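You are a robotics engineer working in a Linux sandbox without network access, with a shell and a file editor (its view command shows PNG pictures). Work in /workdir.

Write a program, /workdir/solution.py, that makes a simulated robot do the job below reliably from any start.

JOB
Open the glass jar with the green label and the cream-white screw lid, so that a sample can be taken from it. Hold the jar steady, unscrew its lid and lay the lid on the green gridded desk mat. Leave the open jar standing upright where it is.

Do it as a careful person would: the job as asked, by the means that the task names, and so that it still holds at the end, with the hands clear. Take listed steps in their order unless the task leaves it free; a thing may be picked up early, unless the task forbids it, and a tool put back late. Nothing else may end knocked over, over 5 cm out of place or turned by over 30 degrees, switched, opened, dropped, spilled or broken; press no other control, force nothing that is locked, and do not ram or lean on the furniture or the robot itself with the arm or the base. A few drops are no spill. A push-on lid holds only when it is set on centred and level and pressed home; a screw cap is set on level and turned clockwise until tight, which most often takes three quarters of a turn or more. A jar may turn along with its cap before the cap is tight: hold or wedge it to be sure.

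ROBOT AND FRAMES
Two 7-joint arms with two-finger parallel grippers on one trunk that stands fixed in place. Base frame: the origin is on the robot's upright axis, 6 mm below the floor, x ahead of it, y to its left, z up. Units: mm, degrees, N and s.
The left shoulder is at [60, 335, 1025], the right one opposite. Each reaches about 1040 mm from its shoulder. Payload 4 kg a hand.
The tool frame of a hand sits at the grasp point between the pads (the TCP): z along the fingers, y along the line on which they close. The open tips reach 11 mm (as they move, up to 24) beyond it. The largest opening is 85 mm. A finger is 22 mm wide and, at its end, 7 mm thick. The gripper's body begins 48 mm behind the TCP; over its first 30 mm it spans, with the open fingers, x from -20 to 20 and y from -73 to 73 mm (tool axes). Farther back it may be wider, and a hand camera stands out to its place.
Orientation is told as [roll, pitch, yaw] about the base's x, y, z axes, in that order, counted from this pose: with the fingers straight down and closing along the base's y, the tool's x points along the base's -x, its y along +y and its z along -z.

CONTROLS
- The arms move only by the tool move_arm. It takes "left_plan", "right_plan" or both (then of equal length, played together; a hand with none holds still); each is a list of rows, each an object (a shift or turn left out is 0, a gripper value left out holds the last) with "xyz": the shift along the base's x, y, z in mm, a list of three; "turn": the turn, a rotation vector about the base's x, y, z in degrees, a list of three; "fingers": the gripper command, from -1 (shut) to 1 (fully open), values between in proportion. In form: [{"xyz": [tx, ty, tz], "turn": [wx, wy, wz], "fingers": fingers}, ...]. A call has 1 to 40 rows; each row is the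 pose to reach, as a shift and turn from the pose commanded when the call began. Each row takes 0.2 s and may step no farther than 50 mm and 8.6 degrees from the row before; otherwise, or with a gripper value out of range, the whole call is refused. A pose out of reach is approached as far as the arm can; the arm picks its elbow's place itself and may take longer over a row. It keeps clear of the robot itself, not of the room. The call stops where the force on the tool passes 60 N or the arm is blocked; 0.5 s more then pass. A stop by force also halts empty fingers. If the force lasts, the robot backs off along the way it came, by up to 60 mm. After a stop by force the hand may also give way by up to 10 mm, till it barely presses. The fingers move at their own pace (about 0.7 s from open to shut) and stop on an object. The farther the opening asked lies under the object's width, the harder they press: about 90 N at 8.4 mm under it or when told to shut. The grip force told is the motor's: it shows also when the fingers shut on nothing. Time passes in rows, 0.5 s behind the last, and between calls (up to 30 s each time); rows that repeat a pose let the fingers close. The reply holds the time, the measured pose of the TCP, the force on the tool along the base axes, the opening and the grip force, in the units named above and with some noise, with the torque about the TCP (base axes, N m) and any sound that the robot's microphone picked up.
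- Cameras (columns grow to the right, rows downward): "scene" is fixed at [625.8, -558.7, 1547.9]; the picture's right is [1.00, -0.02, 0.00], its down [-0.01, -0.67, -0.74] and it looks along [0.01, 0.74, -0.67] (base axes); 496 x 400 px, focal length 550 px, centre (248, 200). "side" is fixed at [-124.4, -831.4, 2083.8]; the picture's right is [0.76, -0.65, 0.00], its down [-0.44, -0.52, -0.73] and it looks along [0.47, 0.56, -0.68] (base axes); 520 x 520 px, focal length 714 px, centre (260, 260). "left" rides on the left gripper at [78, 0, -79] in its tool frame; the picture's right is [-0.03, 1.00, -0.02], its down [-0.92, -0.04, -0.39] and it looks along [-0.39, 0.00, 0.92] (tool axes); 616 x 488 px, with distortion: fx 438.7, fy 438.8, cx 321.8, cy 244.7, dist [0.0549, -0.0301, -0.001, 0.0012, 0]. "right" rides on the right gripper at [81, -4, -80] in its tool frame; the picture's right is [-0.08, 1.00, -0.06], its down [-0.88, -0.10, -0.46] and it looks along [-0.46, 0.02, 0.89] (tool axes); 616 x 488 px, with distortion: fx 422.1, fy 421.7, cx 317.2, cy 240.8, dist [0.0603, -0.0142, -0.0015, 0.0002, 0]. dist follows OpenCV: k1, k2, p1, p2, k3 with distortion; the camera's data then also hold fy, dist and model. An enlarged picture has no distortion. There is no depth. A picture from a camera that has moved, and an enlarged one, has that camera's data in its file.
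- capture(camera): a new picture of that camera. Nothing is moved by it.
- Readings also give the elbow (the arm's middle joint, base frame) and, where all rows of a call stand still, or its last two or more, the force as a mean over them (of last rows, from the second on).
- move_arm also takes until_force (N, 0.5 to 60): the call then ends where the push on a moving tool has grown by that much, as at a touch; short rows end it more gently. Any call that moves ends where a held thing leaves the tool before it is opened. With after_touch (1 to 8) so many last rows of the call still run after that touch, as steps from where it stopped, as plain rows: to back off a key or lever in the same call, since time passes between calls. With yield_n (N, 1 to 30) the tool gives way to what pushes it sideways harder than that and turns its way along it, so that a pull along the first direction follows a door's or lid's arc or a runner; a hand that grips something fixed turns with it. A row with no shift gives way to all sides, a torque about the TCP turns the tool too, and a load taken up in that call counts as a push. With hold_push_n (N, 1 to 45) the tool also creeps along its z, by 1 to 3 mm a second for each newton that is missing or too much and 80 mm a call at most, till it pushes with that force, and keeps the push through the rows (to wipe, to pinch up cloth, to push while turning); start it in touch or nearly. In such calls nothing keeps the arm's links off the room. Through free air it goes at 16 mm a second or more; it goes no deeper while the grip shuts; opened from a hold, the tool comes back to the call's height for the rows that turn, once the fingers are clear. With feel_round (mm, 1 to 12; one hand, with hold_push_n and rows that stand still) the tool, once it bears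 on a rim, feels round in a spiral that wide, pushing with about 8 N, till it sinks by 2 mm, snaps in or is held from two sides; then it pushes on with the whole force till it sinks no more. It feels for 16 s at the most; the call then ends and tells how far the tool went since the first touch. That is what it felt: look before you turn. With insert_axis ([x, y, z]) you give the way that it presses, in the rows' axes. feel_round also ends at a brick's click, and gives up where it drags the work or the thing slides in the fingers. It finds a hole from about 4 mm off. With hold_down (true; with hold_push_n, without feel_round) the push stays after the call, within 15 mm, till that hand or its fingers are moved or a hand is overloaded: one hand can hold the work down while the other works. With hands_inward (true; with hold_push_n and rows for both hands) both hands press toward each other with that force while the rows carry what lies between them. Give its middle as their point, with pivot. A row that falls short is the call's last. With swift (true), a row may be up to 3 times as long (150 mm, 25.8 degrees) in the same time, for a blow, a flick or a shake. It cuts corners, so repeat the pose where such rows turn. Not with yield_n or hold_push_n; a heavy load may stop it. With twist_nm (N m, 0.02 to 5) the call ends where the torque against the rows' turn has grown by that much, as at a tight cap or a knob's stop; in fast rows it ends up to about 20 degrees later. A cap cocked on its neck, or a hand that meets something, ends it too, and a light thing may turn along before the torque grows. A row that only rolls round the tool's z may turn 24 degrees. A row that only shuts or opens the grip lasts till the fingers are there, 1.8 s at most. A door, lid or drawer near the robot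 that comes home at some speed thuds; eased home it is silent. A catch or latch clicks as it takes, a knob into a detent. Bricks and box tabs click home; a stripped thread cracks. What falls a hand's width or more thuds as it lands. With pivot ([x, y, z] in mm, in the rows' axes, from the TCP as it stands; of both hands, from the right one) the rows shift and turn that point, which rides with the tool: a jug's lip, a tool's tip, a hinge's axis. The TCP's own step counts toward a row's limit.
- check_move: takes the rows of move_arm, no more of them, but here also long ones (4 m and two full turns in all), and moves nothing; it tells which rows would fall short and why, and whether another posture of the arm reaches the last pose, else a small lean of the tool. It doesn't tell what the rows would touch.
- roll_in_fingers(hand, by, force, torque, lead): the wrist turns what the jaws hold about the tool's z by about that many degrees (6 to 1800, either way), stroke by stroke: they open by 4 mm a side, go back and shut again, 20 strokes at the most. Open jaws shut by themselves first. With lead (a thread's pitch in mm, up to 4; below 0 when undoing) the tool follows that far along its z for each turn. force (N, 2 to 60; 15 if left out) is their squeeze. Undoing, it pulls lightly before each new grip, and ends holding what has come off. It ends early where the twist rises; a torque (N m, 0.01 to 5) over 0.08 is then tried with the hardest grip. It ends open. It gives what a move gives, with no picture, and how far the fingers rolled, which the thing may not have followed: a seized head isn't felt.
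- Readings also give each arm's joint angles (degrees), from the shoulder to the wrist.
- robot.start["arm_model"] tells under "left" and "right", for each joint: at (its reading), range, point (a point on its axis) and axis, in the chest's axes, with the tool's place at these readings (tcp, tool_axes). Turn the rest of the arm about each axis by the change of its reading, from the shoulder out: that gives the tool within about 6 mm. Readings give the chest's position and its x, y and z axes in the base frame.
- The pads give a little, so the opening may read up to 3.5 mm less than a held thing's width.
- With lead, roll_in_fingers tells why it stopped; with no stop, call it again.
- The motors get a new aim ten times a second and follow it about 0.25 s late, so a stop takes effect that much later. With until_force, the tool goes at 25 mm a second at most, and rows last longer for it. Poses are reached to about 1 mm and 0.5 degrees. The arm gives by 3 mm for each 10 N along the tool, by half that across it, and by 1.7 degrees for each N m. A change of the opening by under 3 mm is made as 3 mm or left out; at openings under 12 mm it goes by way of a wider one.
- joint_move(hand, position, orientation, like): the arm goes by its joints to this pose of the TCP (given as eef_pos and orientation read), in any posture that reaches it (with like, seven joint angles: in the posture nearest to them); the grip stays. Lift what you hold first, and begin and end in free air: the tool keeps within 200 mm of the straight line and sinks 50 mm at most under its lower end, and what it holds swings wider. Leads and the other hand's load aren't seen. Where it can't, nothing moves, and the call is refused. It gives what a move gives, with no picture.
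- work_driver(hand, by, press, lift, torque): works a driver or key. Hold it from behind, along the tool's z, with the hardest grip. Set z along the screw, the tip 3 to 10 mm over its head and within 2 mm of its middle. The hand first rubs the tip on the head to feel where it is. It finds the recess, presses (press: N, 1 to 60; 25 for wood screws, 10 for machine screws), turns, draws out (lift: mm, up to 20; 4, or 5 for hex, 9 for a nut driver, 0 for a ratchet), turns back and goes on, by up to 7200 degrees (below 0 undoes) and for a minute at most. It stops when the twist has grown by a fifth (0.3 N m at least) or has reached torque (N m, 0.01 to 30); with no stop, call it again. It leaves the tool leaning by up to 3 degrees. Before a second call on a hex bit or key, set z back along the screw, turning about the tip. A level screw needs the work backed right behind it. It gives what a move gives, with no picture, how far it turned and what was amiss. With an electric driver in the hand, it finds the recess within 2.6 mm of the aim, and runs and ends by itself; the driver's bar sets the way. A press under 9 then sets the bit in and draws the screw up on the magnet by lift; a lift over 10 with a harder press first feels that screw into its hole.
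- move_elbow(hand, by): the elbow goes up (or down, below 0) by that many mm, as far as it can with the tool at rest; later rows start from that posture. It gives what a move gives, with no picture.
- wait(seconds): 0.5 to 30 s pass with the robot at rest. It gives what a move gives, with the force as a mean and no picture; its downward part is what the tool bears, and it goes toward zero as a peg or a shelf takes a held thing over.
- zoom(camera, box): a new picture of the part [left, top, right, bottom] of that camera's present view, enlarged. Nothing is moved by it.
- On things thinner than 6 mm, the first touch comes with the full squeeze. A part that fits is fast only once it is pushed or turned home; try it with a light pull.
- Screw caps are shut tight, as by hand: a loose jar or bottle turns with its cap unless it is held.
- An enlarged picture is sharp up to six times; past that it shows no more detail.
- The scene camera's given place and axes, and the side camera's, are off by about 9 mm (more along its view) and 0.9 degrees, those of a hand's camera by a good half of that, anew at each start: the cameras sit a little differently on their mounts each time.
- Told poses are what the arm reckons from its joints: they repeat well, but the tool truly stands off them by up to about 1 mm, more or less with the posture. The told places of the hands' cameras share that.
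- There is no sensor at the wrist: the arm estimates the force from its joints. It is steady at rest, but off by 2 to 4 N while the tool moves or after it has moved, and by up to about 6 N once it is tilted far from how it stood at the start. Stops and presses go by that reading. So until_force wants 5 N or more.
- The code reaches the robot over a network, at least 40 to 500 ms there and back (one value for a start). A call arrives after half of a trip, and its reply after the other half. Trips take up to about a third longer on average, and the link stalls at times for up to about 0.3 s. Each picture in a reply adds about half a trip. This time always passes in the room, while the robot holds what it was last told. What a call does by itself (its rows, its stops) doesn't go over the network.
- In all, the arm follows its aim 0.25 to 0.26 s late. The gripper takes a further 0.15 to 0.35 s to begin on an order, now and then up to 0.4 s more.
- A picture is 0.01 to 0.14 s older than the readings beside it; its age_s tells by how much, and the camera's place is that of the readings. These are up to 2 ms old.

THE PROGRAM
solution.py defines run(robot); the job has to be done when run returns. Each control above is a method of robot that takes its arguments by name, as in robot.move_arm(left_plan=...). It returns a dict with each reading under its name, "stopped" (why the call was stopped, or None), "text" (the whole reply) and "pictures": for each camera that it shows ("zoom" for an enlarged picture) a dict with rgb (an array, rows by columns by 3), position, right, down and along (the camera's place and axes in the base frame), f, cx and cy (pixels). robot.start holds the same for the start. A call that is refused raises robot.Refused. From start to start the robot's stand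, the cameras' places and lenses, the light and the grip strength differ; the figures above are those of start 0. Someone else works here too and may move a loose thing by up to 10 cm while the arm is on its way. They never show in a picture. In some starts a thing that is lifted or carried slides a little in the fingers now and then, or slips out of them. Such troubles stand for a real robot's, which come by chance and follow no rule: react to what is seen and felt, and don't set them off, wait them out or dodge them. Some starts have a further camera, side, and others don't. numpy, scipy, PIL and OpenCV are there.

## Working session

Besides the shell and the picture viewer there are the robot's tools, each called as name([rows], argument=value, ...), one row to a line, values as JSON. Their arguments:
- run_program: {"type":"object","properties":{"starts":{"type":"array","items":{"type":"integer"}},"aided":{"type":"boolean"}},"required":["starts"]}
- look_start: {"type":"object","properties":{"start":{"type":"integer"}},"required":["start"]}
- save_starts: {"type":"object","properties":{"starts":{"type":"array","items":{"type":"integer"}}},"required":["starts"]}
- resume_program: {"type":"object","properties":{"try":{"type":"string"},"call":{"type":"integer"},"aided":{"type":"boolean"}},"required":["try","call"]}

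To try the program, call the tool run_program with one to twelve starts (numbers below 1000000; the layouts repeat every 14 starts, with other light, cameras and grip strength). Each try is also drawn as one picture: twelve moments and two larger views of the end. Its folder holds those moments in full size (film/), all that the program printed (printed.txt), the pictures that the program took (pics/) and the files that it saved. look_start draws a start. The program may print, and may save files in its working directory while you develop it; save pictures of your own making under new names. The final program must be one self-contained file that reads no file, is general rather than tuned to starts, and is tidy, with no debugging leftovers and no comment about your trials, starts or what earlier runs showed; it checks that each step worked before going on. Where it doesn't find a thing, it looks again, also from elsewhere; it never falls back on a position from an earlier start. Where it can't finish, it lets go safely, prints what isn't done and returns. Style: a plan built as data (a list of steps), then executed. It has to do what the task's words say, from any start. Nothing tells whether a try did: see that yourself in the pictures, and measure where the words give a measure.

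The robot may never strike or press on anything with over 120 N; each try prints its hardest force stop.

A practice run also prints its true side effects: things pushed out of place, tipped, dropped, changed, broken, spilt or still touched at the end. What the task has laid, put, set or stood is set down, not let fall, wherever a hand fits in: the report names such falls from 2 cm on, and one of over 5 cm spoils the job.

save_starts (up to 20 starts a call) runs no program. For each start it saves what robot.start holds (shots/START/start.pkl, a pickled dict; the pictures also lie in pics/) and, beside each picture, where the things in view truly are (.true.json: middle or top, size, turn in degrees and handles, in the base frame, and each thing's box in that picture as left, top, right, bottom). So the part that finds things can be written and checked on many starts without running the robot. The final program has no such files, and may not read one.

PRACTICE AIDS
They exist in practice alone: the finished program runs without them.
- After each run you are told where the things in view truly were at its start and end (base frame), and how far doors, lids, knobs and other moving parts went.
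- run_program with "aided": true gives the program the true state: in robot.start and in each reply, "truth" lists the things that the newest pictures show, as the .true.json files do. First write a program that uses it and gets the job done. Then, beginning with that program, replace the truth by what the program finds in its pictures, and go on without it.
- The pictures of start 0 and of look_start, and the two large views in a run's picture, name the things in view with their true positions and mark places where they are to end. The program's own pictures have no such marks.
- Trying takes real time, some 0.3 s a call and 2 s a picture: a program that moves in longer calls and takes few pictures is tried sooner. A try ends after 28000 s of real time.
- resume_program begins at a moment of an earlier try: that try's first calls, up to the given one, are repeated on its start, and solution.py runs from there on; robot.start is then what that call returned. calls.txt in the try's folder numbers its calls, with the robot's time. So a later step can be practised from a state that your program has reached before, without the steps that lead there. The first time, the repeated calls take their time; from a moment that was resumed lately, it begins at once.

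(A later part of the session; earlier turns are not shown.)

View /workdir/ends_051.png

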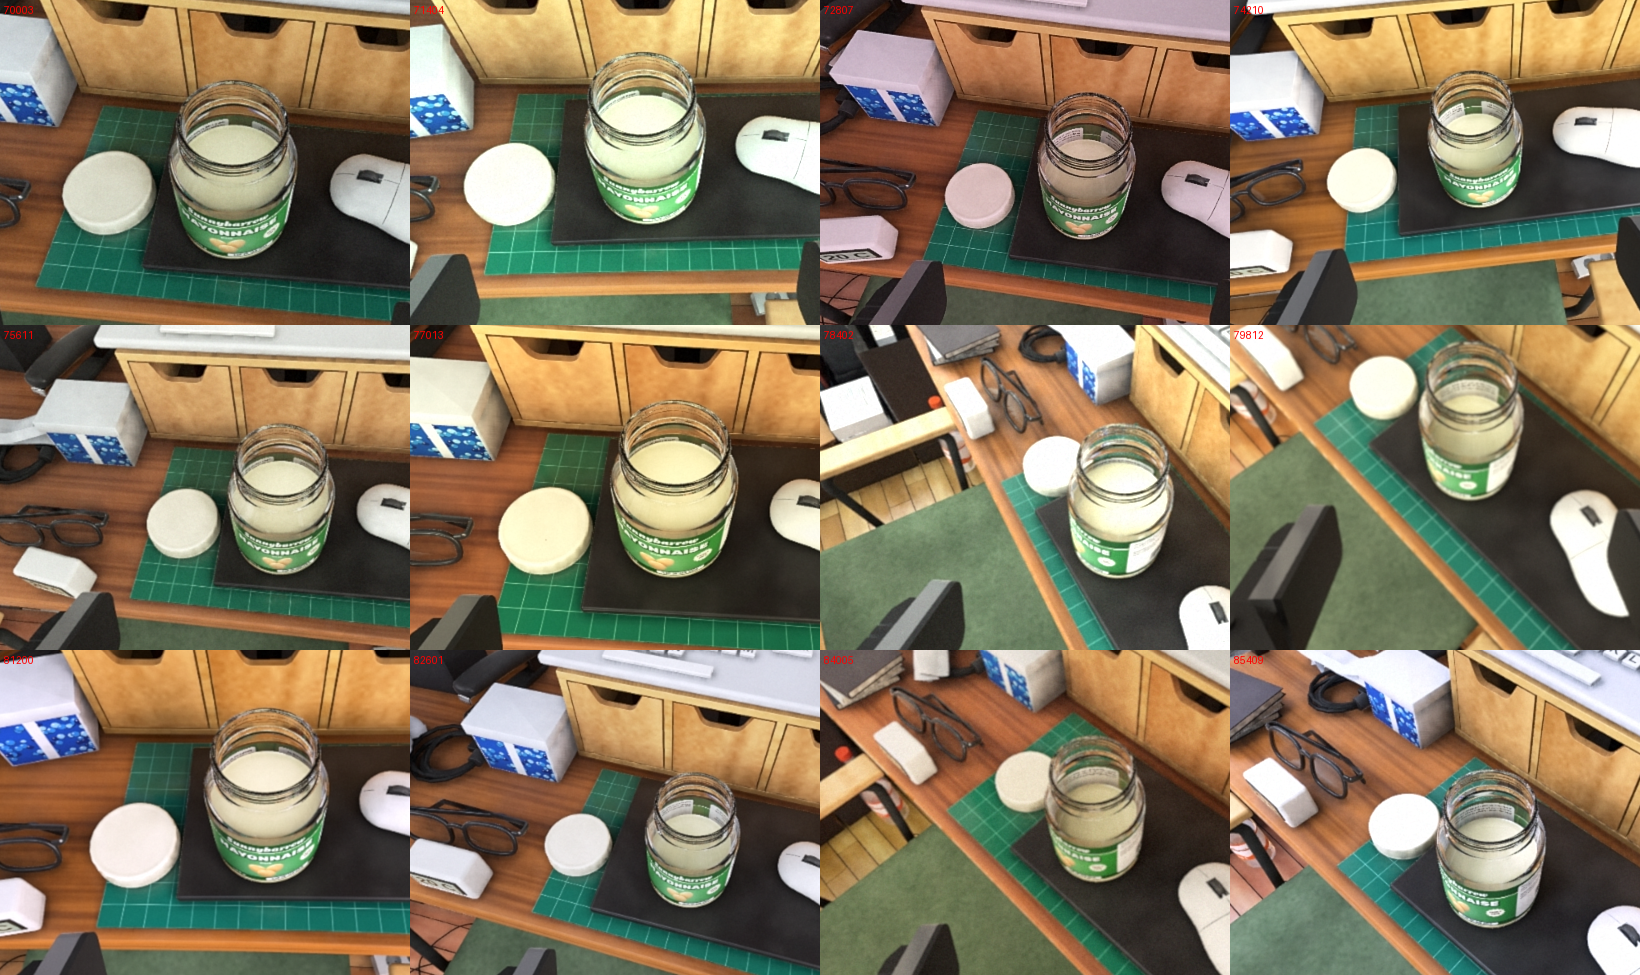

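View /workdir/seq_77013.png

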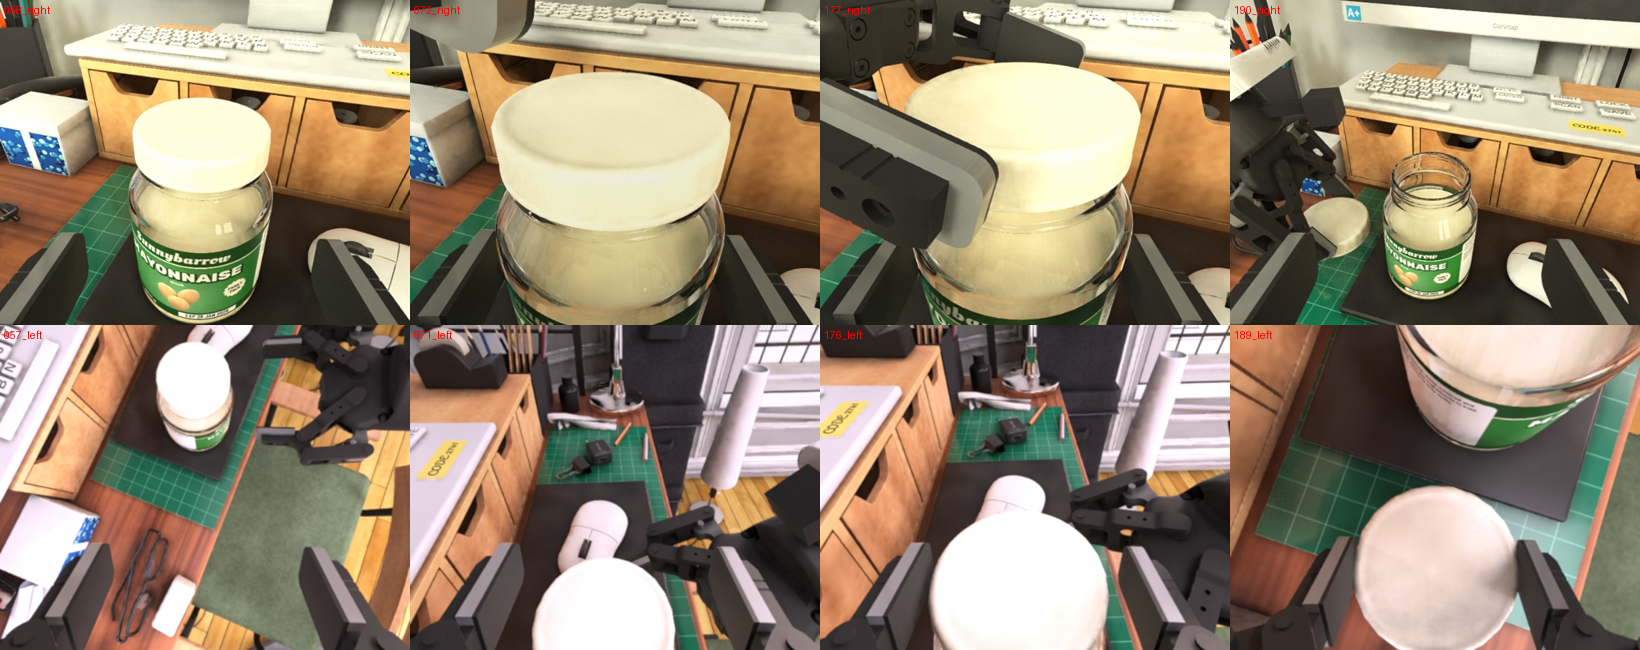

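```bash
cd /workdir && cat > solution.py <<'E'
def run(robot):
    r = robot.start
    for k in ("t","right_eef_pos","right_width","right_grip_force","right_ft_force","left_eef_pos","left_width","left_grip_force","left_ft_force"):
        print(k, r.get(k), end="; ")
E
```

```text
(no output)
```

resume_program(try="051_start77013", call=54)

```text
start 77013: the program ran to its end; ended at 63 s after 0 calls; force stops 0; side effects: mayonnaise jar is still touched; picture: runs/052_start77013/film.png
truly, at the start (base frame, mm): mayonnaise jar middle [871.0, 43.0, 843.0], turned -42.0 degrees; key case middle [621.0, 411.0, 1203.0], turned -42.0 degrees; pocket notebook middle [555.0, 288.0, 790.0], turned -34.0 degrees; pocket notebook middle [552.0, 291.0, 782.0], turned -42.0 degrees; pocket notebook middle [549.0, 294.0, 774.0], turned -50.0 degrees; desk thermometer middle [649.0, 153.0, 791.0], turned -47.0 degrees; coiled headphone lead middle [696.0, 494.0, 1155.0], turned -42.0 degrees; folded glasses middle [691.0, 191.0, 789.0], turned -37.0 degrees; crumpled tissue middle [683.0, 341.0, 795.0], its own corners [[618.0, 372.0, 810.0], [634.0, 374.0, 774.0], [738.0, 296.0, 791.0], [730.0, 295.0, 822.0]], 28% lying open; coiled phone lead middle [692.0, 308.0, 782.0], turned -42.0 degrees
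truly, at the end (base frame, mm): mayonnaise jar middle [874.0, 48.0, 843.0], turned -50.0 degrees; lid middle [874.0, 48.0, 900.0], turned -37.0 degrees; drawing tablet middle [953.0, 1.0, 777.0], turned -41.0 degrees; computer mouse middle [982.0, -32.0, 799.0], turned 28.0 degrees; gridded desk mat middle [989.0, -42.0, 772.0], turned -42.0 degrees; keyboard space key middle [914.0, 200.0, 904.0], slid to -0.0 (shut 0.0, open 2.0); keyboard n key middle [939.0, 208.0, 904.0], slid to -0.0 (shut 0.0, open 2.0); keyboard middle [1003.0, 169.0, 896.0], turned -42.0 degrees; keyboard m key middle [1001.0, 177.0, 904.0], slid to -0.0 (shut 0.0, open 2.0); keyboard b key middle [925.0, 221.0, 904.0], slid to -0.0 (shut 0.0, open 2.0); keyboard l key middle [988.0, 189.0, 904.0], slid to -0.0 (shut 0.0, open 2.0); keyboard k key middle [974.0, 201.0, 904.0], slid to -0.0 (shut 0.0, open 2.0); keyboard j key middle [960.0, 214.0, 904.0], slid to -0.0 (shut 0.0, open 2.0); keyboard v key middle [911.0, 233.0, 904.0], slid to -0.0 (shut 0.0, open 2.0); keyboard h key middle [947.0, 226.0, 904.0], slid to -0.0 (shut 0.0, open 2.0); thread spool middle [1005.0, 193.0, 811.0], turned -42.0 degrees
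truly, parts that move: keyboard w key slides from 0 (shut) to 2 (open) mm: -0 at the start, -0 to -0 on the way, -0 at the end; keyboard x key slides from 0 (shut) to 2 (open) mm: -0 at the start, -0 to -0 on the way, -0 at the end; keyboard q key slides from 0 (shut) to 2 (open) mm: -0 at the start, -0 to -0 on the way, -0 at the end; keyboard space key slides from 0 (shut) to 2 (open) mm: -0 at the start, -0 to -0 on the way, -0 at the end; keyboard c key slides from 0 (shut) to 2 (open) mm: -0 at the start, -0 to -0 on the way, -0 at the end; keyboard v key slides from 0 (shut) to 2 (open) mm: -0 at the start, -0 to -0 on the way, -0 at the end; keyboard b key slides from 0 (shut) to 2 (open) mm: -0 at the start, -0 to -0 on the way, -0 at the end; keyboard n key slides from 0 (shut) to 2 (open) mm: -0 at the start, -0 to -0 on the way, -0 at the end
t 62.7; right_eef_pos [861.7, 25.1, 858.0]; right_width 80.8; right_grip_force 70.8; right_ft_force [-1.2, -0.2, 0.6]; left_eef_pos [739.2, 78.4, 1031.5]; left_width 85.2; left_grip_force 0.1; left_ft_force [-0.3, -0.8, -1.9];
```

resume_program(try="051_start77013", call=69)

```text
start 77013: the program ran to its end; ended at 80 s after 0 calls; force stops 0; side effects: mayonnaise jar is still touched; picture: runs/053_start77013/film.png
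truly, at the start (base frame, mm): mayonnaise jar middle [871.0, 43.0, 843.0], turned -42.0 degrees; key case middle [621.0, 411.0, 1203.0], turned -42.0 degrees; pocket notebook middle [555.0, 288.0, 790.0], turned -34.0 degrees; pocket notebook middle [552.0, 291.0, 782.0], turned -42.0 degrees; pocket notebook middle [549.0, 294.0, 774.0], turned -50.0 degrees; desk thermometer middle [649.0, 153.0, 791.0], turned -47.0 degrees; coiled headphone lead middle [696.0, 494.0, 1155.0], turned -42.0 degrees; folded glasses middle [691.0, 191.0, 789.0], turned -37.0 degrees; crumpled tissue middle [683.0, 341.0, 795.0], its own corners [[618.0, 372.0, 810.0], [634.0, 374.0, 774.0], [738.0, 296.0, 791.0], [730.0, 295.0, 822.0]], 28% lying open; coiled phone lead middle [692.0, 308.0, 782.0], turned -42.0 degrees
truly, at the end (base frame, mm): mayonnaise jar middle [875.0, 49.0, 843.0], turned -51.0 degrees; lid middle [875.0, 50.0, 900.0], turned -6.0 degrees; drawing tablet middle [953.0, 1.0, 777.0], turned -41.0 degrees; computer mouse middle [982.0, -32.0, 799.0], turned 28.0 degrees; keyboard space key middle [914.0, 200.0, 904.0], slid to -0.0 (shut 0.0, open 2.0); gridded desk mat middle [989.0, -42.0, 772.0], turned -42.0 degrees; keyboard n key middle [939.0, 208.0, 904.0], slid to -0.0 (shut 0.0, open 2.0); keyboard middle [1003.0, 169.0, 896.0], turned -42.0 degrees; keyboard b key middle [925.0, 221.0, 904.0], slid to -0.0 (shut 0.0, open 2.0); keyboard l key middle [988.0, 189.0, 904.0], slid to -0.0 (shut 0.0, open 2.0); keyboard m key middle [1001.0, 177.0, 904.0], slid to -0.0 (shut 0.0, open 2.0); keyboard k key middle [974.0, 201.0, 904.0], slid to -0.0 (shut 0.0, open 2.0); keyboard j key middle [960.0, 214.0, 904.0], slid to -0.0 (shut 0.0, open 2.0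); keyboard v key middle [911.0, 233.0, 904.0], slid to -0.0 (shut 0.0, open 2.0); keyboard h key middle [947.0, 226.0, 904.0], slid to -0.0 (shut 0.0, open 2.0); keyboard c key middle [898.0, 245.0, 904.0], slid to -0.0 (shut 0.0, open 2.0)
truly, parts that move: keyboard space key slides from 0 (shut) to 2 (open) mm: -0 at the start, -0 to -0 on the way, -0 at the end; keyboard n key slides from 0 (shut) to 2 (open) mm: -0 at the start, -0 to -0 on the way, -0 at the end; keyboard m key slides from 0 (shut) to 2 (open) mm: -0 at the start, -0 to -0 on the way, -0 at the end; keyboard b key slides from 0 (shut) to 2 (open) mm: -0 at the start, -0 to -0 on the way, -0 at the end; keyboard l key slides from 0 (shut) to 2 (open) mm: -0 at the start, -0 to -0 on the way, -0 at the end; keyboard k key slides from 0 (shut) to 2 (open) mm: -0 at the start, -0 to -0 on the way, -0 at the end; keyboard j key slides from 0 (shut) to 2 (open) mm: -0 at the start, -0 to -0 on the way, -0 at the end; keyboard v key slides from 0 (shut) to 2 (open) mm: -0 at the start, -0 to -0 on the way, -0 at the end
t 79.8; right_eef_pos [862.3, 25.1, 857.9]; right_width 80.1; right_grip_force 53.8; right_ft_force [-0.9, -1.0, 1.1]; left_eef_pos [871.7, 49.8, 908.0]; left_width 85.2; left_grip_force 0.1; left_ft_force [0.0, -1.6, 1.3];
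```

resume_program(try="051_start77013", call=104)

```text
start 77013: the program ran to its end; ended at 127 s after 0 calls; force stops 0; side effects: mayonnaise jar is still touched; mayonnaise jar/cap is still touched; picture: runs/054_start77013/film.png
truly, at the start (base frame, mm): mayonnaise jar middle [871.0, 43.0, 843.0], turned -42.0 degrees; key case middle [621.0, 411.0, 1203.0], turned -42.0 degrees; pocket notebook middle [555.0, 288.0, 790.0], turned -34.0 degrees; pocket notebook middle [552.0, 291.0, 782.0], turned -42.0 degrees; pocket notebook middle [549.0, 294.0, 774.0], turned -50.0 degrees; desk thermometer middle [649.0, 153.0, 791.0], turned -47.0 degrees; coiled headphone lead middle [696.0, 494.0, 1155.0], turned -42.0 degrees; folded glasses middle [691.0, 191.0, 789.0], turned -37.0 degrees; crumpled tissue middle [683.0, 341.0, 795.0], its own corners [[618.0, 372.0, 810.0], [634.0, 374.0, 774.0], [738.0, 296.0, 791.0], [730.0, 295.0, 822.0]], 28% lying open; coiled phone lead middle [692.0, 308.0, 782.0], turned -42.0 degrees
truly, at the end (base frame, mm): mayonnaise jar middle [875.0, 51.0, 843.0], turned -52.0 degrees; lid middle [875.0, 50.0, 901.0], turned 113.0 degrees; drawing tablet middle [953.0, 1.0, 777.0], turned -41.0 degrees; computer mouse middle [982.0, -32.0, 799.0], turned 28.0 degrees; keyboard space key middle [914.0, 200.0, 904.0], slid to -0.0 (shut 0.0, open 2.0); gridded desk mat middle [989.0, -42.0, 772.0], turned -42.0 degrees; keyboard n key middle [939.0, 208.0, 904.0], slid to -0.0 (shut 0.0, open 2.0); keyboard middle [1003.0, 169.0, 896.0], turned -42.0 degrees; keyboard b key middle [925.0, 221.0, 904.0], slid to -0.0 (shut 0.0, open 2.0); keyboard l key middle [988.0, 189.0, 904.0], slid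 to -0.0 (shut 0.0, open 2.0); keyboard m key middle [1001.0, 177.0, 904.0], slid to -0.0 (shut 0.0, open 2.0); keyboard k key middle [974.0, 201.0, 904.0], slid to -0.0 (shut 0.0, open 2.0); keyboard j key middle [960.0, 214.0, 904.0], slid to -0.0 (shut 0.0, open 2.0); keyboard v key middle [911.0, 233.0, 904.0], slid to -0.0 (shut 0.0, open 2.0); keyboard h key middle [947.0, 226.0, 904.0], slid to -0.0 (shut 0.0, open 2.0); keyboard c key middle [898.0, 245.0, 904.0], slid to -0.0 (shut 0.0, open 2.0)
truly, parts that move: keyboard space key slides from 0 (shut) to 2 (open) mm: -0 at the start, -0 to -0 on the way, -0 at the end; keyboard n key slides from 0 (shut) to 2 (open) mm: -0 at the start, -0 to -0 on the way, -0 at the end; keyboard b key slides from 0 (shut) to 2 (open) mm: -0 at the start, -0 to -0 on the way, -0 at the end; keyboard l key slides from 0 (shut) to 2 (open) mm: -0 at the start, -0 to -0 on the way, -0 at the end; keyboard m key slides from 0 (shut) to 2 (open) mm: -0 at the start, -0 to -0 on the way, -0 at the end; keyboard k key slides from 0 (shut) to 2 (open) mm: -0 at the start, -0 to -0 on the way, -0 at the end; keyboard j key slides from 0 (shut) to 2 (open) mm: -0 at the start, -0 to -0 on the way, -0 at the end; keyboard v key slides from 0 (shut) to 2 (open) mm: -0 at the start, -0 to -0 on the way, -0 at the end
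t 126.5; right_eef_pos [861.6, 25.2, 857.7]; right_width 79.2; right_grip_force 48.0; right_ft_force [-0.3, -0.9, 1.6]; left_eef_pos [871.2, 51.3, 909.1]; left_width 74.0; left_grip_force 88.3; left_ft_force [0.3, 2.5, -5.6];
```

resume_program(try="051_start77013", call=149)

```text
start 77013: the program ran to its end; ended at 186 s after 0 calls; force stops 0; side effects: mayonnaise jar is still touched; picture: runs/055_start77013/film.png
truly, at the start (base frame, mm): mayonnaise jar middle [871.0, 43.0, 843.0], turned -42.0 degrees; key case middle [621.0, 411.0, 1203.0], turned -42.0 degrees; pocket notebook middle [555.0, 288.0, 790.0], turned -34.0 degrees; pocket notebook middle [552.0, 291.0, 782.0], turned -42.0 degrees; pocket notebook middle [549.0, 294.0, 774.0], turned -50.0 degrees; desk thermometer middle [649.0, 153.0, 791.0], turned -47.0 degrees; coiled headphone lead middle [696.0, 494.0, 1155.0], turned -42.0 degrees; folded glasses middle [691.0, 191.0, 789.0], turned -37.0 degrees; crumpled tissue middle [683.0, 341.0, 795.0], its own corners [[618.0, 372.0, 810.0], [634.0, 374.0, 774.0], [738.0, 296.0, 791.0], [730.0, 295.0, 822.0]], 28% lying open; coiled phone lead middle [692.0, 308.0, 782.0], turned -42.0 degrees
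truly, at the end (base frame, mm): mayonnaise jar middle [876.0, 52.0, 843.0], turned -54.0 degrees; lid middle [876.0, 52.0, 903.0], turned -116.0 degrees; drawing tablet middle [953.0, 1.0, 777.0], turned -41.0 degrees; computer mouse middle [982.0, -32.0, 799.0], turned 28.0 degrees; keyboard space key middle [914.0, 200.0, 904.0], slid to -0.0 (shut 0.0, open 2.0); gridded desk mat middle [989.0, -42.0, 772.0], turned -42.0 degrees; keyboard n key middle [939.0, 208.0, 904.0], slid to -0.0 (shut 0.0, open 2.0); keyboard middle [1003.0, 169.0, 896.0], turned -42.0 degrees; keyboard b key middle [925.0, 221.0, 904.0], slid to -0.0 (shut 0.0, open 2.0); keyboard l key middle [988.0, 189.0, 904.0], slid to -0.0 (shut 0.0, open 2.0); keyboard m key middle [1001.0, 177.0, 904.0], slid to -0.0 (shut 0.0, open 2.0); keyboard k key middle [974.0, 201.0, 904.0], slid to -0.0 (shut 0.0, open 2.0); keyboard j key middle [960.0, 214.0, 904.0], slid to -0.0 (shut 0.0, open 2.0); keyboard v key middle [911.0, 233.0, 904.0], slid to -0.0 (shut 0.0, open 2.0); keyboard h key middle [947.0, 226.0, 904.0], slid to -0.0 (shut 0.0, open 2.0); keyboard c key middle [898.0, 245.0, 904.0], slid to -0.0 (shut 0.0, open 2.0)
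truly, parts that move: keyboard space key slides from 0 (shut) to 2 (open) mm: -0 at the start, -0 to -0 on the way, -0 at the end; keyboard n key slides from 0 (shut) to 2 (open) mm: -0 at the start, -0 to -0 on the way, -0 at the end; keyboard b key slides from 0 (shut) to 2 (open) mm: -0 at the start, -0 to -0 on the way, -0 at the end; keyboard l key slides from 0 (shut) to 2 (open) mm: -0 at the start, -0 to -0 on the way, -0 at the end; keyboard m key slides from 0 (shut) to 2 (open) mm: -0 at the start, -0 to -0 on the way, -0 at the end; keyboard k key slides from 0 (shut) to 2 (open) mm: -0 at the start, -0 to -0 on the way, -0 at the end; keyboard j key slides from 0 (shut) to 2 (open) mm: -0 at the start, -0 to -0 on the way, -0 at the end; keyboard v key slides from 0 (shut) to 2 (open) mm: -0 at the start, -0 to -0 on the way, -0 at the end
t 186.4; right_eef_pos [862.1, 25.7, 857.6]; right_width 78.9; right_grip_force 48.6; right_ft_force [0.0, 1.2, -2.7]; left_eef_pos [872.9, 50.6, 910.6]; left_width 85.2; left_grip_force 0.1; left_ft_force [-1.5, 0.5, -1.3];
```

```bash
cd /workdir && cp final_v5.py solution.py && cmp solution.py runs/051_start77013/solution.py && echo same && python -c "
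for s in [86806,88208,89613,91013,92404,93803,95206,96608,98000,99402,100807,102211]: print(s, s%14, end='; ')"
```

```text
same
86806 6; 88208 8; 89613 13; 91013 13; 92404 4; 93803 3; 95206 6; 96608 8; 98000 0; 99402 2; 100807 7; 102211 11; 
```

run_program(starts=[86806,88208,89613,91013,92404,93803,95206,96608,98000,99402,100807,102211], aided=false)

```text
start 86806: the program ran to its end; ended at 253 s after 172 calls; force stops 0; side effects: none; picture: runs/056_start86806/film.png
truly, at the start (base frame, mm): mayonnaise jar middle [896.0, 13.0, 799.0], turned -48.0 degrees; key case middle [695.0, 388.0, 1143.0], turned -48.0 degrees; pocket notebook middle [620.0, 278.0, 751.0], turned -40.0 degrees; pocket notebook middle [618.0, 281.0, 742.0], turned -48.0 degrees; pocket notebook middle [615.0, 284.0, 733.0], turned -56.0 degrees; coiled headphone lead middle [775.0, 459.0, 1098.0], turned -48.0 degrees; crumpled tissue middle [742.0, 311.0, 752.0], its own corners [[688.0, 357.0, 762.0], [713.0, 339.0, 730.0], [778.0, 257.0, 749.0], [774.0, 260.0, 779.0]], 27% lying open; desk thermometer middle [712.0, 128.0, 748.0], turned -48.0 degrees; folded glasses middle [740.0, 172.0, 749.0], turned -43.0 degrees; coiled phone lead middle [753.0, 283.0, 739.0], turned -48.0 degrees; cord sample ring middle [595.0, 421.0, 1445.0], turned -48.0 degrees; felt pen middle [811.0, 454.0, 832.0], turned -75.0 degrees; felt pen middle [820.0, 429.0, 820.0], turned -75.0 degrees
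truly, at the end (base frame, mm): mayonnaise jar middle [898.0, 12.0, 799.0], turned -49.0 degrees; keyboard space key middle [953.0, 157.0, 857.0], slid to -0.0 (shut 0.0, open 2.0); desk thermometer middle [712.0, 128.0, 748.0], turned -48.0 degrees; lid middle [841.0, 91.0, 739.0], turned -98.0 degrees; keyboard x key middle [930.0, 216.0, 857.0], slid to -0.0 (shut 0.0, open 2.0); keyboard c key middle [942.0, 202.0, 857.0], slid to -0.0 (shut 0.0, open 2.0); keyboard w key middle [919.0, 229.0, 857.0], slid to -0.0 (shut 0.0, open 2.0); keyboard v key middle [954.0, 189.0, 857.0], slid to -0.0 (shut 0.0, open 2.0); folded glasses middle [740.0, 172.0, 749.0], turned -43.0 degrees; keyboard b key middle [966.0, 176.0, 857.0], slid to -0.0 (shut 0.0, open 2.0); keyboard n key middle [978.0, 163.0, 857.0], slid to -0.0 (shut 0.0, open 2.0); keyboard d key middle [952.0, 218.0, 857.0], slid to -0.0 (shut 0.0, open 2.0); keyboard s key middle [940.0, 231.0, 857.0], slid to -0.0 (shut 0.0, open 2.0); keyboard f key middle [963.0, 205.0, 857.0], slid to -0.0 (shut 0.0, open 2.0); keyboard q key middle [928.0, 245.0, 857.0], slid to -0.0 (shut 0.0, open 2.0); keyboard g key middle [975.0, 192.0, 857.0], slid to -0.0 (shut 0.0, open 2.0)
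truly, parts that move: keyboard space key slides from 0 (shut) to 2 (open) mm: -0 at the start, -0 to -0 on the way, -0 at the end; keyboard x key slides from 0 (shut) to 2 (open) mm: -0 at the start, -0 to -0 on the way, -0 at the end; keyboard c key slides from 0 (shut) to 2 (open) mm: -0 at the start, -0 to -0 on the way, -0 at the end; keyboard w key slides from 0 (shut) to 2 (open) mm: -0 at the start, -0 to -0 on the way, -0 at the end; keyboard v key slides from 0 (shut) to 2 (open) mm: -0 at the start, -0 to -0 on the way, -0 at the end; keyboard b key slides from 0 (shut) to 2 (open) mm: -0 at the start, -0 to -0 on the way, -0 at the end; keyboard n key slides from 0 (shut) to 2 (open) mm: -0 at the start, -0 to -0 on the way, -0 at the end; keyboard d key slides from 0 (shut) to 2 (open) mm: -0 at the start, -0 to -0 on the way, -0 at the end
Done: the jar stands open and its lid lies on the mat.

start 88208: the program ran to its end; ended at 245 s after 188 calls; force stops 0; side effects: none; picture: runs/056_start88208/film.png
truly, at the start (base frame, mm): mayonnaise jar middle [881.0, 26.0, 822.0], turned -45.0 degrees; key case middle [655.0, 405.0, 1182.0], turned -45.0 degrees; pocket notebook middle [583.0, 288.0, 774.0], turned -37.0 degrees; pocket notebook middle [580.0, 291.0, 766.0], turned -45.0 degrees; pocket notebook middle [577.0, 293.0, 757.0], turned -53.0 degrees; desk thermometer middle [677.0, 137.0, 772.0], turned -52.0 degrees; folded glasses middle [712.0, 184.0, 771.0], turned -40.0 degrees; crumpled tissue middle [711.0, 330.0, 779.0], its own corners [[649.0, 368.0, 791.0], [669.0, 372.0, 757.0], [759.0, 278.0, 776.0], [749.0, 278.0, 807.0]], 28% lying open; coiled phone lead middle [720.0, 299.0, 764.0], turned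 -45.0 degrees; felt pen middle [735.0, 420.0, 849.0], turned -62.0 degrees; felt pen middle [721.0, 444.0, 859.0], turned -62.0 degrees; pin box lid middle [804.0, 254.0, 815.0], turned -45.0 degrees; coiled headphone lead middle [734.0, 482.0, 1135.0], turned -45.0 degrees; felt pen middle [744.0, 428.0, 853.0], turned -53.0 degrees; felt pen middle [711.0, 469.0, 841.0], turned -63.0 degrees; pin box middle [804.0, 254.0, 787.0], turned -45.0 degrees
truly, at the end (base frame, mm): mayonnaise jar middle [881.0, 26.0, 822.0], turned -43.0 degrees; keyboard space key middle [933.0, 179.0, 886.0], slid to -0.0 (shut 0.0, open 2.0); lid middle [808.0, 99.0, 764.0], turned -118.0 degrees; desk thermometer middle [677.0, 137.0, 772.0], turned -52.0 degrees; keyboard x key middle [907.0, 238.0, 886.0], slid to -0.0 (shut 0.0, open 2.0); keyboard c key middle [919.0, 225.0, 886.0], slid to -0.0 (shut 0.0, open 2.0); keyboard w key middle [894.0, 251.0, 886.0], slid to -0.0 (shut 0.0, open 2.0); keyboard v key middle [932.0, 212.0, 886.0], slid to -0.0 (shut 0.0, open 2.0); folded glasses middle [712.0, 184.0, 771.0], turned -40.0 degrees; keyboard b key middle [945.0, 199.0, 886.0], slid to -0.0 (shut 0.0, open 2.0); pin box lid middle [804.0, 254.0, 815.0], turned -45.0 degrees; keyboard n key middle [958.0, 186.0, 886.0], slid to -0.0 (shut 0.0, open 2.0); keyboard d key middle [928.0, 242.0, 886.0], slid to -0.0 (shut 0.0, open 2.0); keyboard s key middle [915.0, 255.0, 886.0], slid to -0.0 (shut 0.0, open 2.0); keyboard f key middle [941.0, 229.0, 886.0], slid to -0.0 (shut 0.0, open 2.0); keyboard q key middle [903.0, 268.0, 886.0], slid to -0.0 (shut 0.0, open 2.0)
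truly, parts that move: keyboard w key slides from 0 (shut) to 2 (open) mm: -0 at the start, -0 to -0 on the way, -0 at the end; keyboard space key slides from 0 (shut) to 2 (open) mm: -0 at the start, -0 to -0 on the way, -0 at the end; keyboard c key slides from 0 (shut) to 2 (open) mm: -0 at the start, -0 to -0 on the way, -0 at the end; keyboard x key slides from 0 (shut) to 2 (open) mm: -0 at the start, -0 to -0 on the way, -0 at the end; keyboard v key slides from 0 (shut) to 2 (open) mm: -0 at the start, -0 to -0 on the way, -0 at the end; keyboard b key slides from 0 (shut) to 2 (open) mm: -0 at the start, -0 to -0 on the way, -0 at the end; keyboard n key slides from 0 (shut) to 2 (open) mm: -0 at the start, -0 to -0 on the way, -0 at the end; keyboard d key slides from 0 (shut) to 2 (open) mm: -0 at the start, -0 to -0 on the way, -0 at the end
Done: the jar stands open and its lid lies on the mat.

start 89613: the program ran to its end; ended at 267 s after 165 calls; force stops 0; side effects: none; picture: runs/056_start89613/film.png
truly, at the start (base frame, mm): mayonnaise jar middle [871.0, 43.0, 843.0], turned -42.0 degrees; key case middle [621.0, 411.0, 1203.0], turned -42.0 degrees; pocket notebook middle [555.0, 288.0, 790.0], turned -34.0 degrees; pocket notebook middle [552.0, 291.0, 782.0], turned -42.0 degrees; pocket notebook middle [549.0, 294.0, 774.0], turned -50.0 degrees; desk thermometer middle [649.0, 153.0, 791.0], turned -47.0 degrees; folded glasses middle [691.0, 191.0, 789.0], turned -37.0 degrees; crumpled tissue middle [683.0, 341.0, 795.0], its own corners [[618.0, 372.0, 810.0], [634.0, 374.0, 774.0], [738.0, 296.0, 791.0], [730.0, 295.0, 822.0]], 28% lying open; coiled phone lead middle [692.0, 308.0, 782.0], turned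 -42.0 degrees; coiled headphone lead middle [696.0, 494.0, 1155.0], turned -42.0 degrees; pin box lid middle [780.0, 268.0, 830.0], turned -42.0 degrees; pin box middle [780.0, 268.0, 803.0], turned -42.0 degrees; felt pen middle [722.0, 478.0, 855.0], turned -5.0 degrees; felt pen middle [746.0, 473.0, 876.0], turned -5.0 degrees; keyboard w key middle [870.0, 270.0, 904.0], slid to -0.0 (shut 0.0, open 2.0); keyboard q key middle [878.0, 288.0, 904.0], slid to -0.0 (shut 0.0, open 2.0)
truly, at the end (base frame, mm): mayonnaise jar middle [872.0, 44.0, 843.0], turned -44.0 degrees; keyboard space key middle [914.0, 200.0, 904.0], slid to -0.0 (shut 0.0, open 2.0); lid middle [803.0, 129.0, 781.0], turned -119.0 degrees; keyboard x key middle [884.0, 258.0, 904.0], slid to -0.0 (shut 0.0, open 2.0); keyboard c key middle [898.0, 245.0, 904.0], slid to -0.0 (shut 0.0, open 2.0); keyboard w key middle [870.0, 270.0, 904.0], slid to -0.0 (shut 0.0, open 2.0); keyboard v key middle [911.0, 233.0, 904.0], slid to -0.0 (shut 0.0, open 2.0); keyboard b key middle [925.0, 221.0, 904.0], slid to -0.0 (shut 0.0, open 2.0); desk thermometer middle [649.0, 153.0, 791.0], turned -47.0 degrees; keyboard n key middle [939.0, 208.0, 904.0], slid to -0.0 (shut 0.0, open 2.0); folded glasses middle [691.0, 191.0, 789.0], turned -37.0 degrees; pin box lid middle [780.0, 268.0, 830.0], turned -42.0 degrees; keyboard d key middle [906.0, 263.0, 904.0], slid to -0.0 (shut 0.0, open 2.0); keyboard s key middle [892.0, 275.0, 904.0], slid to -0.0 (shut 0.0, open 2.0); keyboard f key middle [919.0, 251.0, 904.0], slid to -0.0 (shut 0.0, open 2.0); keyboard q key middle [878.0, 288.0, 904.0], slid to -0.0 (shut 0.0, open 2.0)
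truly, parts that move: keyboard w key slides from 0 (shut) to 2 (open) mm: -0 at the start, -0 to -0 on the way, -0 at the end; keyboard q key slides from 0 (shut) to 2 (open) mm: -0 at the start, -0 to -0 on the way, -0 at the end; keyboard x key slides from 0 (shut) to 2 (open) mm: -0 at the start, -0 to -0 on the way, -0 at the end; keyboard space key slides from 0 (shut) to 2 (open) mm: -0 at the start, -0 to -0 on the way, -0 at the end; keyboard c key slides from 0 (shut) to 2 (open) mm: -0 at the start, -0 to -0 on the way, -0 at the end; keyboard v key slides from 0 (shut) to 2 (open) mm: -0 at the start, -0 to -0 on the way, -0 at the end; keyboard b key slides from 0 (shut) to 2 (open) mm: -0 at the start, -0 to -0 on the way, -0 at the end; keyboard n key slides from 0 (shut) to 2 (open) mm: -0 at the start, -0 to -0 on the way, -0 at the end
Done: the jar stands open and its lid lies on the mat.

start 91013: the program ran to its end; ended at 249 s after 156 calls; force stops 0; side effects: none; picture: runs/056_start91013/film.png
truly, at the start (base frame, mm): mayonnaise jar middle [871.0, 43.0, 843.0], turned -42.0 degrees; key case middle [621.0, 411.0, 1203.0], turned -42.0 degrees; pocket notebook middle [555.0, 288.0, 790.0], turned -34.0 degrees; pocket notebook middle [552.0, 291.0, 782.0], turned -42.0 degrees; pocket notebook middle [549.0, 294.0, 774.0], turned -50.0 degrees; desk thermometer middle [649.0, 153.0, 791.0], turned -47.0 degrees; folded glasses middle [691.0, 191.0, 789.0], turned -37.0 degrees; crumpled tissue middle [683.0, 341.0, 795.0], its own corners [[618.0, 372.0, 810.0], [634.0, 374.0, 774.0], [738.0, 296.0, 791.0], [730.0, 295.0, 822.0]], 28% lying open; coiled phone lead middle [692.0, 308.0, 782.0], turned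 -42.0 degrees; coiled headphone lead middle [696.0, 494.0, 1155.0], turned -42.0 degrees; pin box lid middle [780.0, 268.0, 830.0], turned -42.0 degrees; pin box middle [780.0, 268.0, 803.0], turned -42.0 degrees; felt pen middle [722.0, 478.0, 855.0], turned -5.0 degrees; felt pen middle [746.0, 473.0, 876.0], turned -5.0 degrees; keyboard w key middle [870.0, 270.0, 904.0], slid to -0.0 (shut 0.0, open 2.0); felt pen middle [724.0, 504.0, 861.0], turned -4.0 degrees
truly, at the end (base frame, mm): mayonnaise jar middle [870.0, 46.0, 843.0], turned -40.0 degrees; keyboard space key middle [914.0, 200.0, 904.0], slid to -0.0 (shut 0.0, open 2.0); lid middle [785.0, 110.0, 781.0], turned -124.0 degrees; keyboard x key middle [884.0, 258.0, 904.0], slid to -0.0 (shut 0.0, open 2.0); keyboard c key middle [898.0, 245.0, 904.0], slid to -0.0 (shut 0.0, open 2.0); keyboard w key middle [870.0, 270.0, 904.0], slid to -0.0 (shut 0.0, open 2.0); keyboard v key middle [911.0, 233.0, 904.0], slid to -0.0 (shut 0.0, open 2.0); keyboard b key middle [925.0, 221.0, 904.0], slid to -0.0 (shut 0.0, open 2.0); desk thermometer middle [649.0, 153.0, 791.0], turned -47.0 degrees; folded glasses middle [691.0, 191.0, 789.0], turned -37.0 degrees; keyboard n key middle [939.0, 208.0, 904.0], slid to -0.0 (shut 0.0, open 2.0); pin box lid middle [780.0, 268.0, 830.0], turned -42.0 degrees; keyboard s key middle [892.0, 275.0, 904.0], slid to -0.0 (shut 0.0, open 2.0); keyboard d key middle [906.0, 263.0, 904.0], slid to -0.0 (shut 0.0, open 2.0); keyboard q key middle [878.0, 288.0, 904.0], slid to -0.0 (shut 0.0, open 2.0); keyboard f key middle [919.0, 251.0, 904.0], slid to -0.0 (shut 0.0, open 2.0)
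truly, parts that move: keyboard w key slides from 0 (shut) to 2 (open) mm: -0 at the start, -0 to -0 on the way, -0 at the end; keyboard x key slides from 0 (shut) to 2 (open) mm: -0 at the start, -0 to -0 on the way, -0 at the end; keyboard q key slides from 0 (shut) to 2 (open) mm: -0 at the start, -0 to -0 on the way, -0 at the end; keyboard space key slides from 0 (shut) to 2 (open) mm: -0 at the start, -0 to -0 on the way, -0 at the end; keyboard c key slides from 0 (shut) to 2 (open) mm: -0 at the start, -0 to -0 on the way, -0 at the end; keyboard v key slides from 0 (shut) to 2 (open) mm: -0 at the start, -0 to -0 on the way, -0 at the end; keyboard b key slides from 0 (shut) to 2 (open) mm: -0 at the start, -0 to -0 on the way, -0 at the end; keyboard n key slides from 0 (shut) to 2 (open) mm: -0 at the start, -0 to -0 on the way, -0 at the end
Done: the jar stands open and its lid lies on the mat.

start 92404: the program ran to its end; ended at 217 s after 159 calls; force stops 0; side effects: none; picture: runs/056_start92404/film.png
truly, at the start (base frame, mm): mayonnaise jar middle [859.0, -83.0, 836.0], turned -49.0 degrees; key case middle [657.0, 310.0, 1194.0], turned -49.0 degrees; pocket notebook middle [577.0, 197.0, 783.0], turned -41.0 degrees; pocket notebook middle [574.0, 200.0, 775.0], turned -49.0 degrees; pocket notebook middle [572.0, 203.0, 767.0], turned -57.0 degrees; desk thermometer middle [670.0, 40.0, 784.0], turned -49.0 degrees; coiled headphone lead middle [741.0, 383.0, 1146.0], turned -49.0 degrees; folded glasses middle [700.0, 85.0, 784.0], turned -44.0 degrees; coiled phone lead middle [715.0, 200.0, 774.0], turned -49.0 degrees; pin box lid middle [786.0, 134.0, 827.0], turned -39.0 degrees; crumpled tissue middle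 [719.0, 263.0, 778.0], its own corners [[709.0, 308.0, 765.0], [667.0, 278.0, 779.0], [770.0, 274.0, 774.0], [723.0, 292.0, 773.0]], 27% lying open
truly, at the end (base frame, mm): mayonnaise jar middle [859.0, -84.0, 836.0], turned -49.0 degrees; keyboard space key middle [921.0, 66.0, 896.0], slid to -0.0 (shut 0.0, open 2.0); pin box lid middle [786.0, 135.0, 827.0], turned -39.0 degrees; keyboard x key middle [898.0, 127.0, 896.0], slid to -0.0 (shut 0.0, open 2.0); keyboard c key middle [910.0, 113.0, 896.0], slid to -0.0 (shut 0.0, open 2.0); lid middle [794.0, 16.0, 774.0], turned -107.0 degrees; keyboard w key middle [886.0, 141.0, 896.0], slid to -0.0 (shut 0.0, open 2.0); keyboard v key middle [922.0, 99.0, 896.0], slid to -0.0 (shut 0.0, open 2.0); desk thermometer middle [670.0, 40.0, 784.0], turned -49.0 degrees; keyboard b key middle [934.0, 86.0, 896.0], slid to -0.0 (shut 0.0, open 2.0); keyboard n key middle [946.0, 72.0, 896.0], slid to -0.0 (shut 0.0, open 2.0); folded glasses middle [700.0, 85.0, 784.0], turned -44.0 degrees; keyboard d key middle [920.0, 129.0, 896.0], slid to -0.0 (shut 0.0, open 2.0); keyboard s key middle [908.0, 143.0, 896.0], slid to -0.0 (shut 0.0, open 2.0); keyboard f key middle [932.0, 116.0, 896.0], slid to -0.0 (shut 0.0, open 2.0); keyboard q key middle [896.0, 157.0, 896.0], slid to -0.0 (shut 0.0, open 2.0)
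truly, parts that move: keyboard w key slides from 0 (shut) to 2 (open) mm: -0 at the start, -0 to -0 on the way, -0 at the end; keyboard space key slides from 0 (shut) to 2 (open) mm: -0 at the start, -0 to -0 on the way, -0 at the end; keyboard x key slides from 0 (shut) to 2 (open) mm: -0 at the start, -0 to -0 on the way, -0 at the end; keyboard c key slides from 0 (shut) to 2 (open) mm: -0 at the start, -0 to -0 on the way, -0 at the end; keyboard v key slides from 0 (shut) to 2 (open) mm: -0 at the start, -0 to -0 on the way, -0 at the end; keyboard b key slides from 0 (shut) to 2 (open) mm: -0 at the start, -0 to -0 on the way, -0 at the end; keyboard n key slides from 0 (shut) to 2 (open) mm: -0 at the start, -0 to -0 on the way, -0 at the end; keyboard s key slides from 0 (shut) to 2 (open) mm: -0 at the start, -0 to -0 on the way, -0 at the end
Done: the jar stands open and its lid lies on the mat.

start 93803: the program ran to its end; ended at 325 s after 195 calls; force stops 0; side effects: none; picture: runs/056_start93803/film.png
truly, at the start (base frame, mm): mayonnaise jar middle [903.0, -14.0, 819.0], turned -49.0 degrees; key case middle [700.0, 375.0, 1176.0], turned -49.0 degrees; pocket notebook middle [623.0, 272.0, 771.0], turned -36.0 degrees; pocket notebook middle [620.0, 275.0, 762.0], turned -44.0 degrees; pocket notebook middle [618.0, 278.0, 753.0], turned -52.0 degrees; desk thermometer middle [699.0, 118.0, 770.0], turned -36.0 degrees; coiled headphone lead middle [783.0, 447.0, 1129.0], turned -49.0 degrees
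truly, at the end (base frame, mm): mayonnaise jar middle [903.0, -14.0, 819.0], turned -48.0 degrees; keyboard space key middle [963.0, 134.0, 881.0], slid to -0.0 (shut 0.0, open 2.0); lid middle [838.0, 66.0, 760.0], turned -126.0 degrees; desk thermometer middle [699.0, 118.0, 770.0], turned -36.0 degrees; keyboard x key middle [941.0, 195.0, 881.0], slid to -0.0 (shut 0.0, open 2.0); keyboard c key middle [953.0, 181.0, 881.0], slid to -0.0 (shut 0.0, open 2.0); keyboard w key middle [929.0, 208.0, 881.0], slid to -0.0 (shut 0.0, open 2.0); keyboard v key middle [965.0, 167.0, 881.0], slid to -0.0 (shut 0.0, open 2.0); folded glasses middle [744.0, 151.0, 768.0], turned -44.0 degrees; keyboard b key middle [977.0, 154.0, 881.0], slid to -0.0 (shut 0.0, open 2.0); pin box lid middle [840.0, 216.0, 814.0], turned -49.0 degrees; keyboard n key middle [989.0, 140.0, 881.0], slid to -0.0 (shut 0.0, open 2.0); keyboard d key middle [962.0, 197.0, 881.0], slid to -0.0 (shut 0.0, open 2.0); keyboard s key middle [950.0, 211.0, 881.0], slid to -0.0 (shut 0.0, open 2.0); keyboard f key middle [974.0, 184.0, 881.0], slid to -0.0 (shut 0.0, open 2.0); keyboard q key middle [938.0, 224.0, 881.0], slid to -0.0 (shut 0.0, open 2.0)
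truly, parts that move: keyboard space key slides from 0 (shut) to 2 (open) mm: -0 at the start, -0 to -0 on the way, -0 at the end; keyboard c key slides from 0 (shut) to 2 (open) mm: -0 at the start, -0 to -0 on the way, -0 at the end; keyboard x key slides from 0 (shut) to 2 (open) mm: -0 at the start, -0 to -0 on the way, -0 at the end; keyboard v key slides from 0 (shut) to 2 (open) mm: -0 at the start, -0 to -0 on the way, -0 at the end; keyboard w key slides from 0 (shut) to 2 (open) mm: -0 at the start, -0 to -0 on the way, -0 at the end; keyboard b key slides from 0 (shut) to 2 (open) mm: -0 at the start, -0 to -0 on the way, -0 at the end; keyboard n key slides from 0 (shut) to 2 (open) mm: -0 at the start, -0 to -0 on the way, -0 at the end; keyboard d key slides from 0 (shut) to 2 (open) mm: -0 at the start, -0 to -0 on the way, -0 at the end
Could not lay the lid on the mat: the left hand could not get to its place.
Done: the jar stands open and its lid lies on the mat.

start 95206: the program ran to its end; ended at 239 s after 176 calls; force stops 0; side effects: none; picture: runs/056_start95206/film.png
truly, at the start (base frame, mm): mayonnaise jar middle [896.0, 12.0, 799.0], turned -48.0 degrees; key case middle [696.0, 388.0, 1143.0], turned -48.0 degrees; pocket notebook middle [620.0, 278.0, 751.0], turned -40.0 degrees; pocket notebook middle [618.0, 281.0, 742.0], turned -48.0 degrees; pocket notebook middle [615.0, 283.0, 733.0], turned -56.0 degrees; coiled headphone lead middle [775.0, 459.0, 1098.0], turned -48.0 degrees
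truly, at the end (base frame, mm): mayonnaise jar middle [897.0, 12.0, 799.0], turned -48.0 degrees; keyboard space key middle [953.0, 157.0, 857.0], slid to -0.0 (shut 0.0, open 2.0); desk thermometer middle [713.0, 128.0, 748.0], turned -48.0 degrees; lid middle [838.0, 90.0, 739.0], turned -117.0 degrees; keyboard x key middle [931.0, 215.0, 857.0], slid to -0.0 (shut 0.0, open 2.0); keyboard c key middle [942.0, 202.0, 857.0], slid to -0.0 (shut 0.0, open 2.0); keyboard w key middle [919.0, 228.0, 857.0], slid to -0.0 (shut 0.0, open 2.0); folded glasses middle [740.0, 172.0, 749.0], turned -43.0 degrees; keyboard v key middle [954.0, 189.0, 857.0], slid to -0.0 (shut 0.0, open 2.0); keyboard b key middle [966.0, 176.0, 857.0], slid to -0.0 (shut 0.0, open 2.0); keyboard n key middle [978.0, 163.0, 857.0], slid to -0.0 (shut 0.0, open 2.0); keyboard s key middle [940.0, 231.0, 857.0], slid to -0.0 (shut 0.0, open 2.0); keyboard d key middle [952.0, 218.0, 857.0], slid to -0.0 (shut 0.0, open 2.0); keyboard q key middle [928.0, 244.0, 857.0], slid to -0.0 (shut 0.0, open 2.0); keyboard f key middle [963.0, 205.0, 857.0], slid to -0.0 (shut 0.0, open 2.0); keyboard g key middle [975.0, 192.0, 857.0], slid to -0.0 (shut 0.0, open 2.0)
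truly, parts that move: keyboard space key slides from 0 (shut) to 2 (open) mm: -0 at the start, -0 to -0 on the way, -0 at the end; keyboard c key slides from 0 (shut) to 2 (open) mm: -0 at the start, -0 to -0 on the way, -0 at the end; keyboard v key slides from 0 (shut) to 2 (open) mm: -0 at the start, -0 to -0 on the way, -0 at the end; keyboard x key slides from 0 (shut) to 2 (open) mm: -0 at the start, -0 to -0 on the way, -0 at the end; keyboard b key slides from 0 (shut) to 2 (open) mm: -0 at the start, -0 to -0 on the way, -0 at the end; keyboard w key slides from 0 (shut) to 2 (open) mm: -0 at the start, -0 to -0 on the way, -0 at the end; keyboard n key slides from 0 (shut) to 2 (open) mm: -0 at the start, -0 to -0 on the way, -0 at the end; keyboard d key slides from 0 (shut) to 2 (open) mm: -0 at the start, -0 to -0 on the way, -0 at the end
Done: the jar stands open and its lid lies on the mat.

start 96608: the program ran to its end; ended at 272 s after 178 calls; force stops 0; side effects: none; picture: runs/056_start96608/film.png
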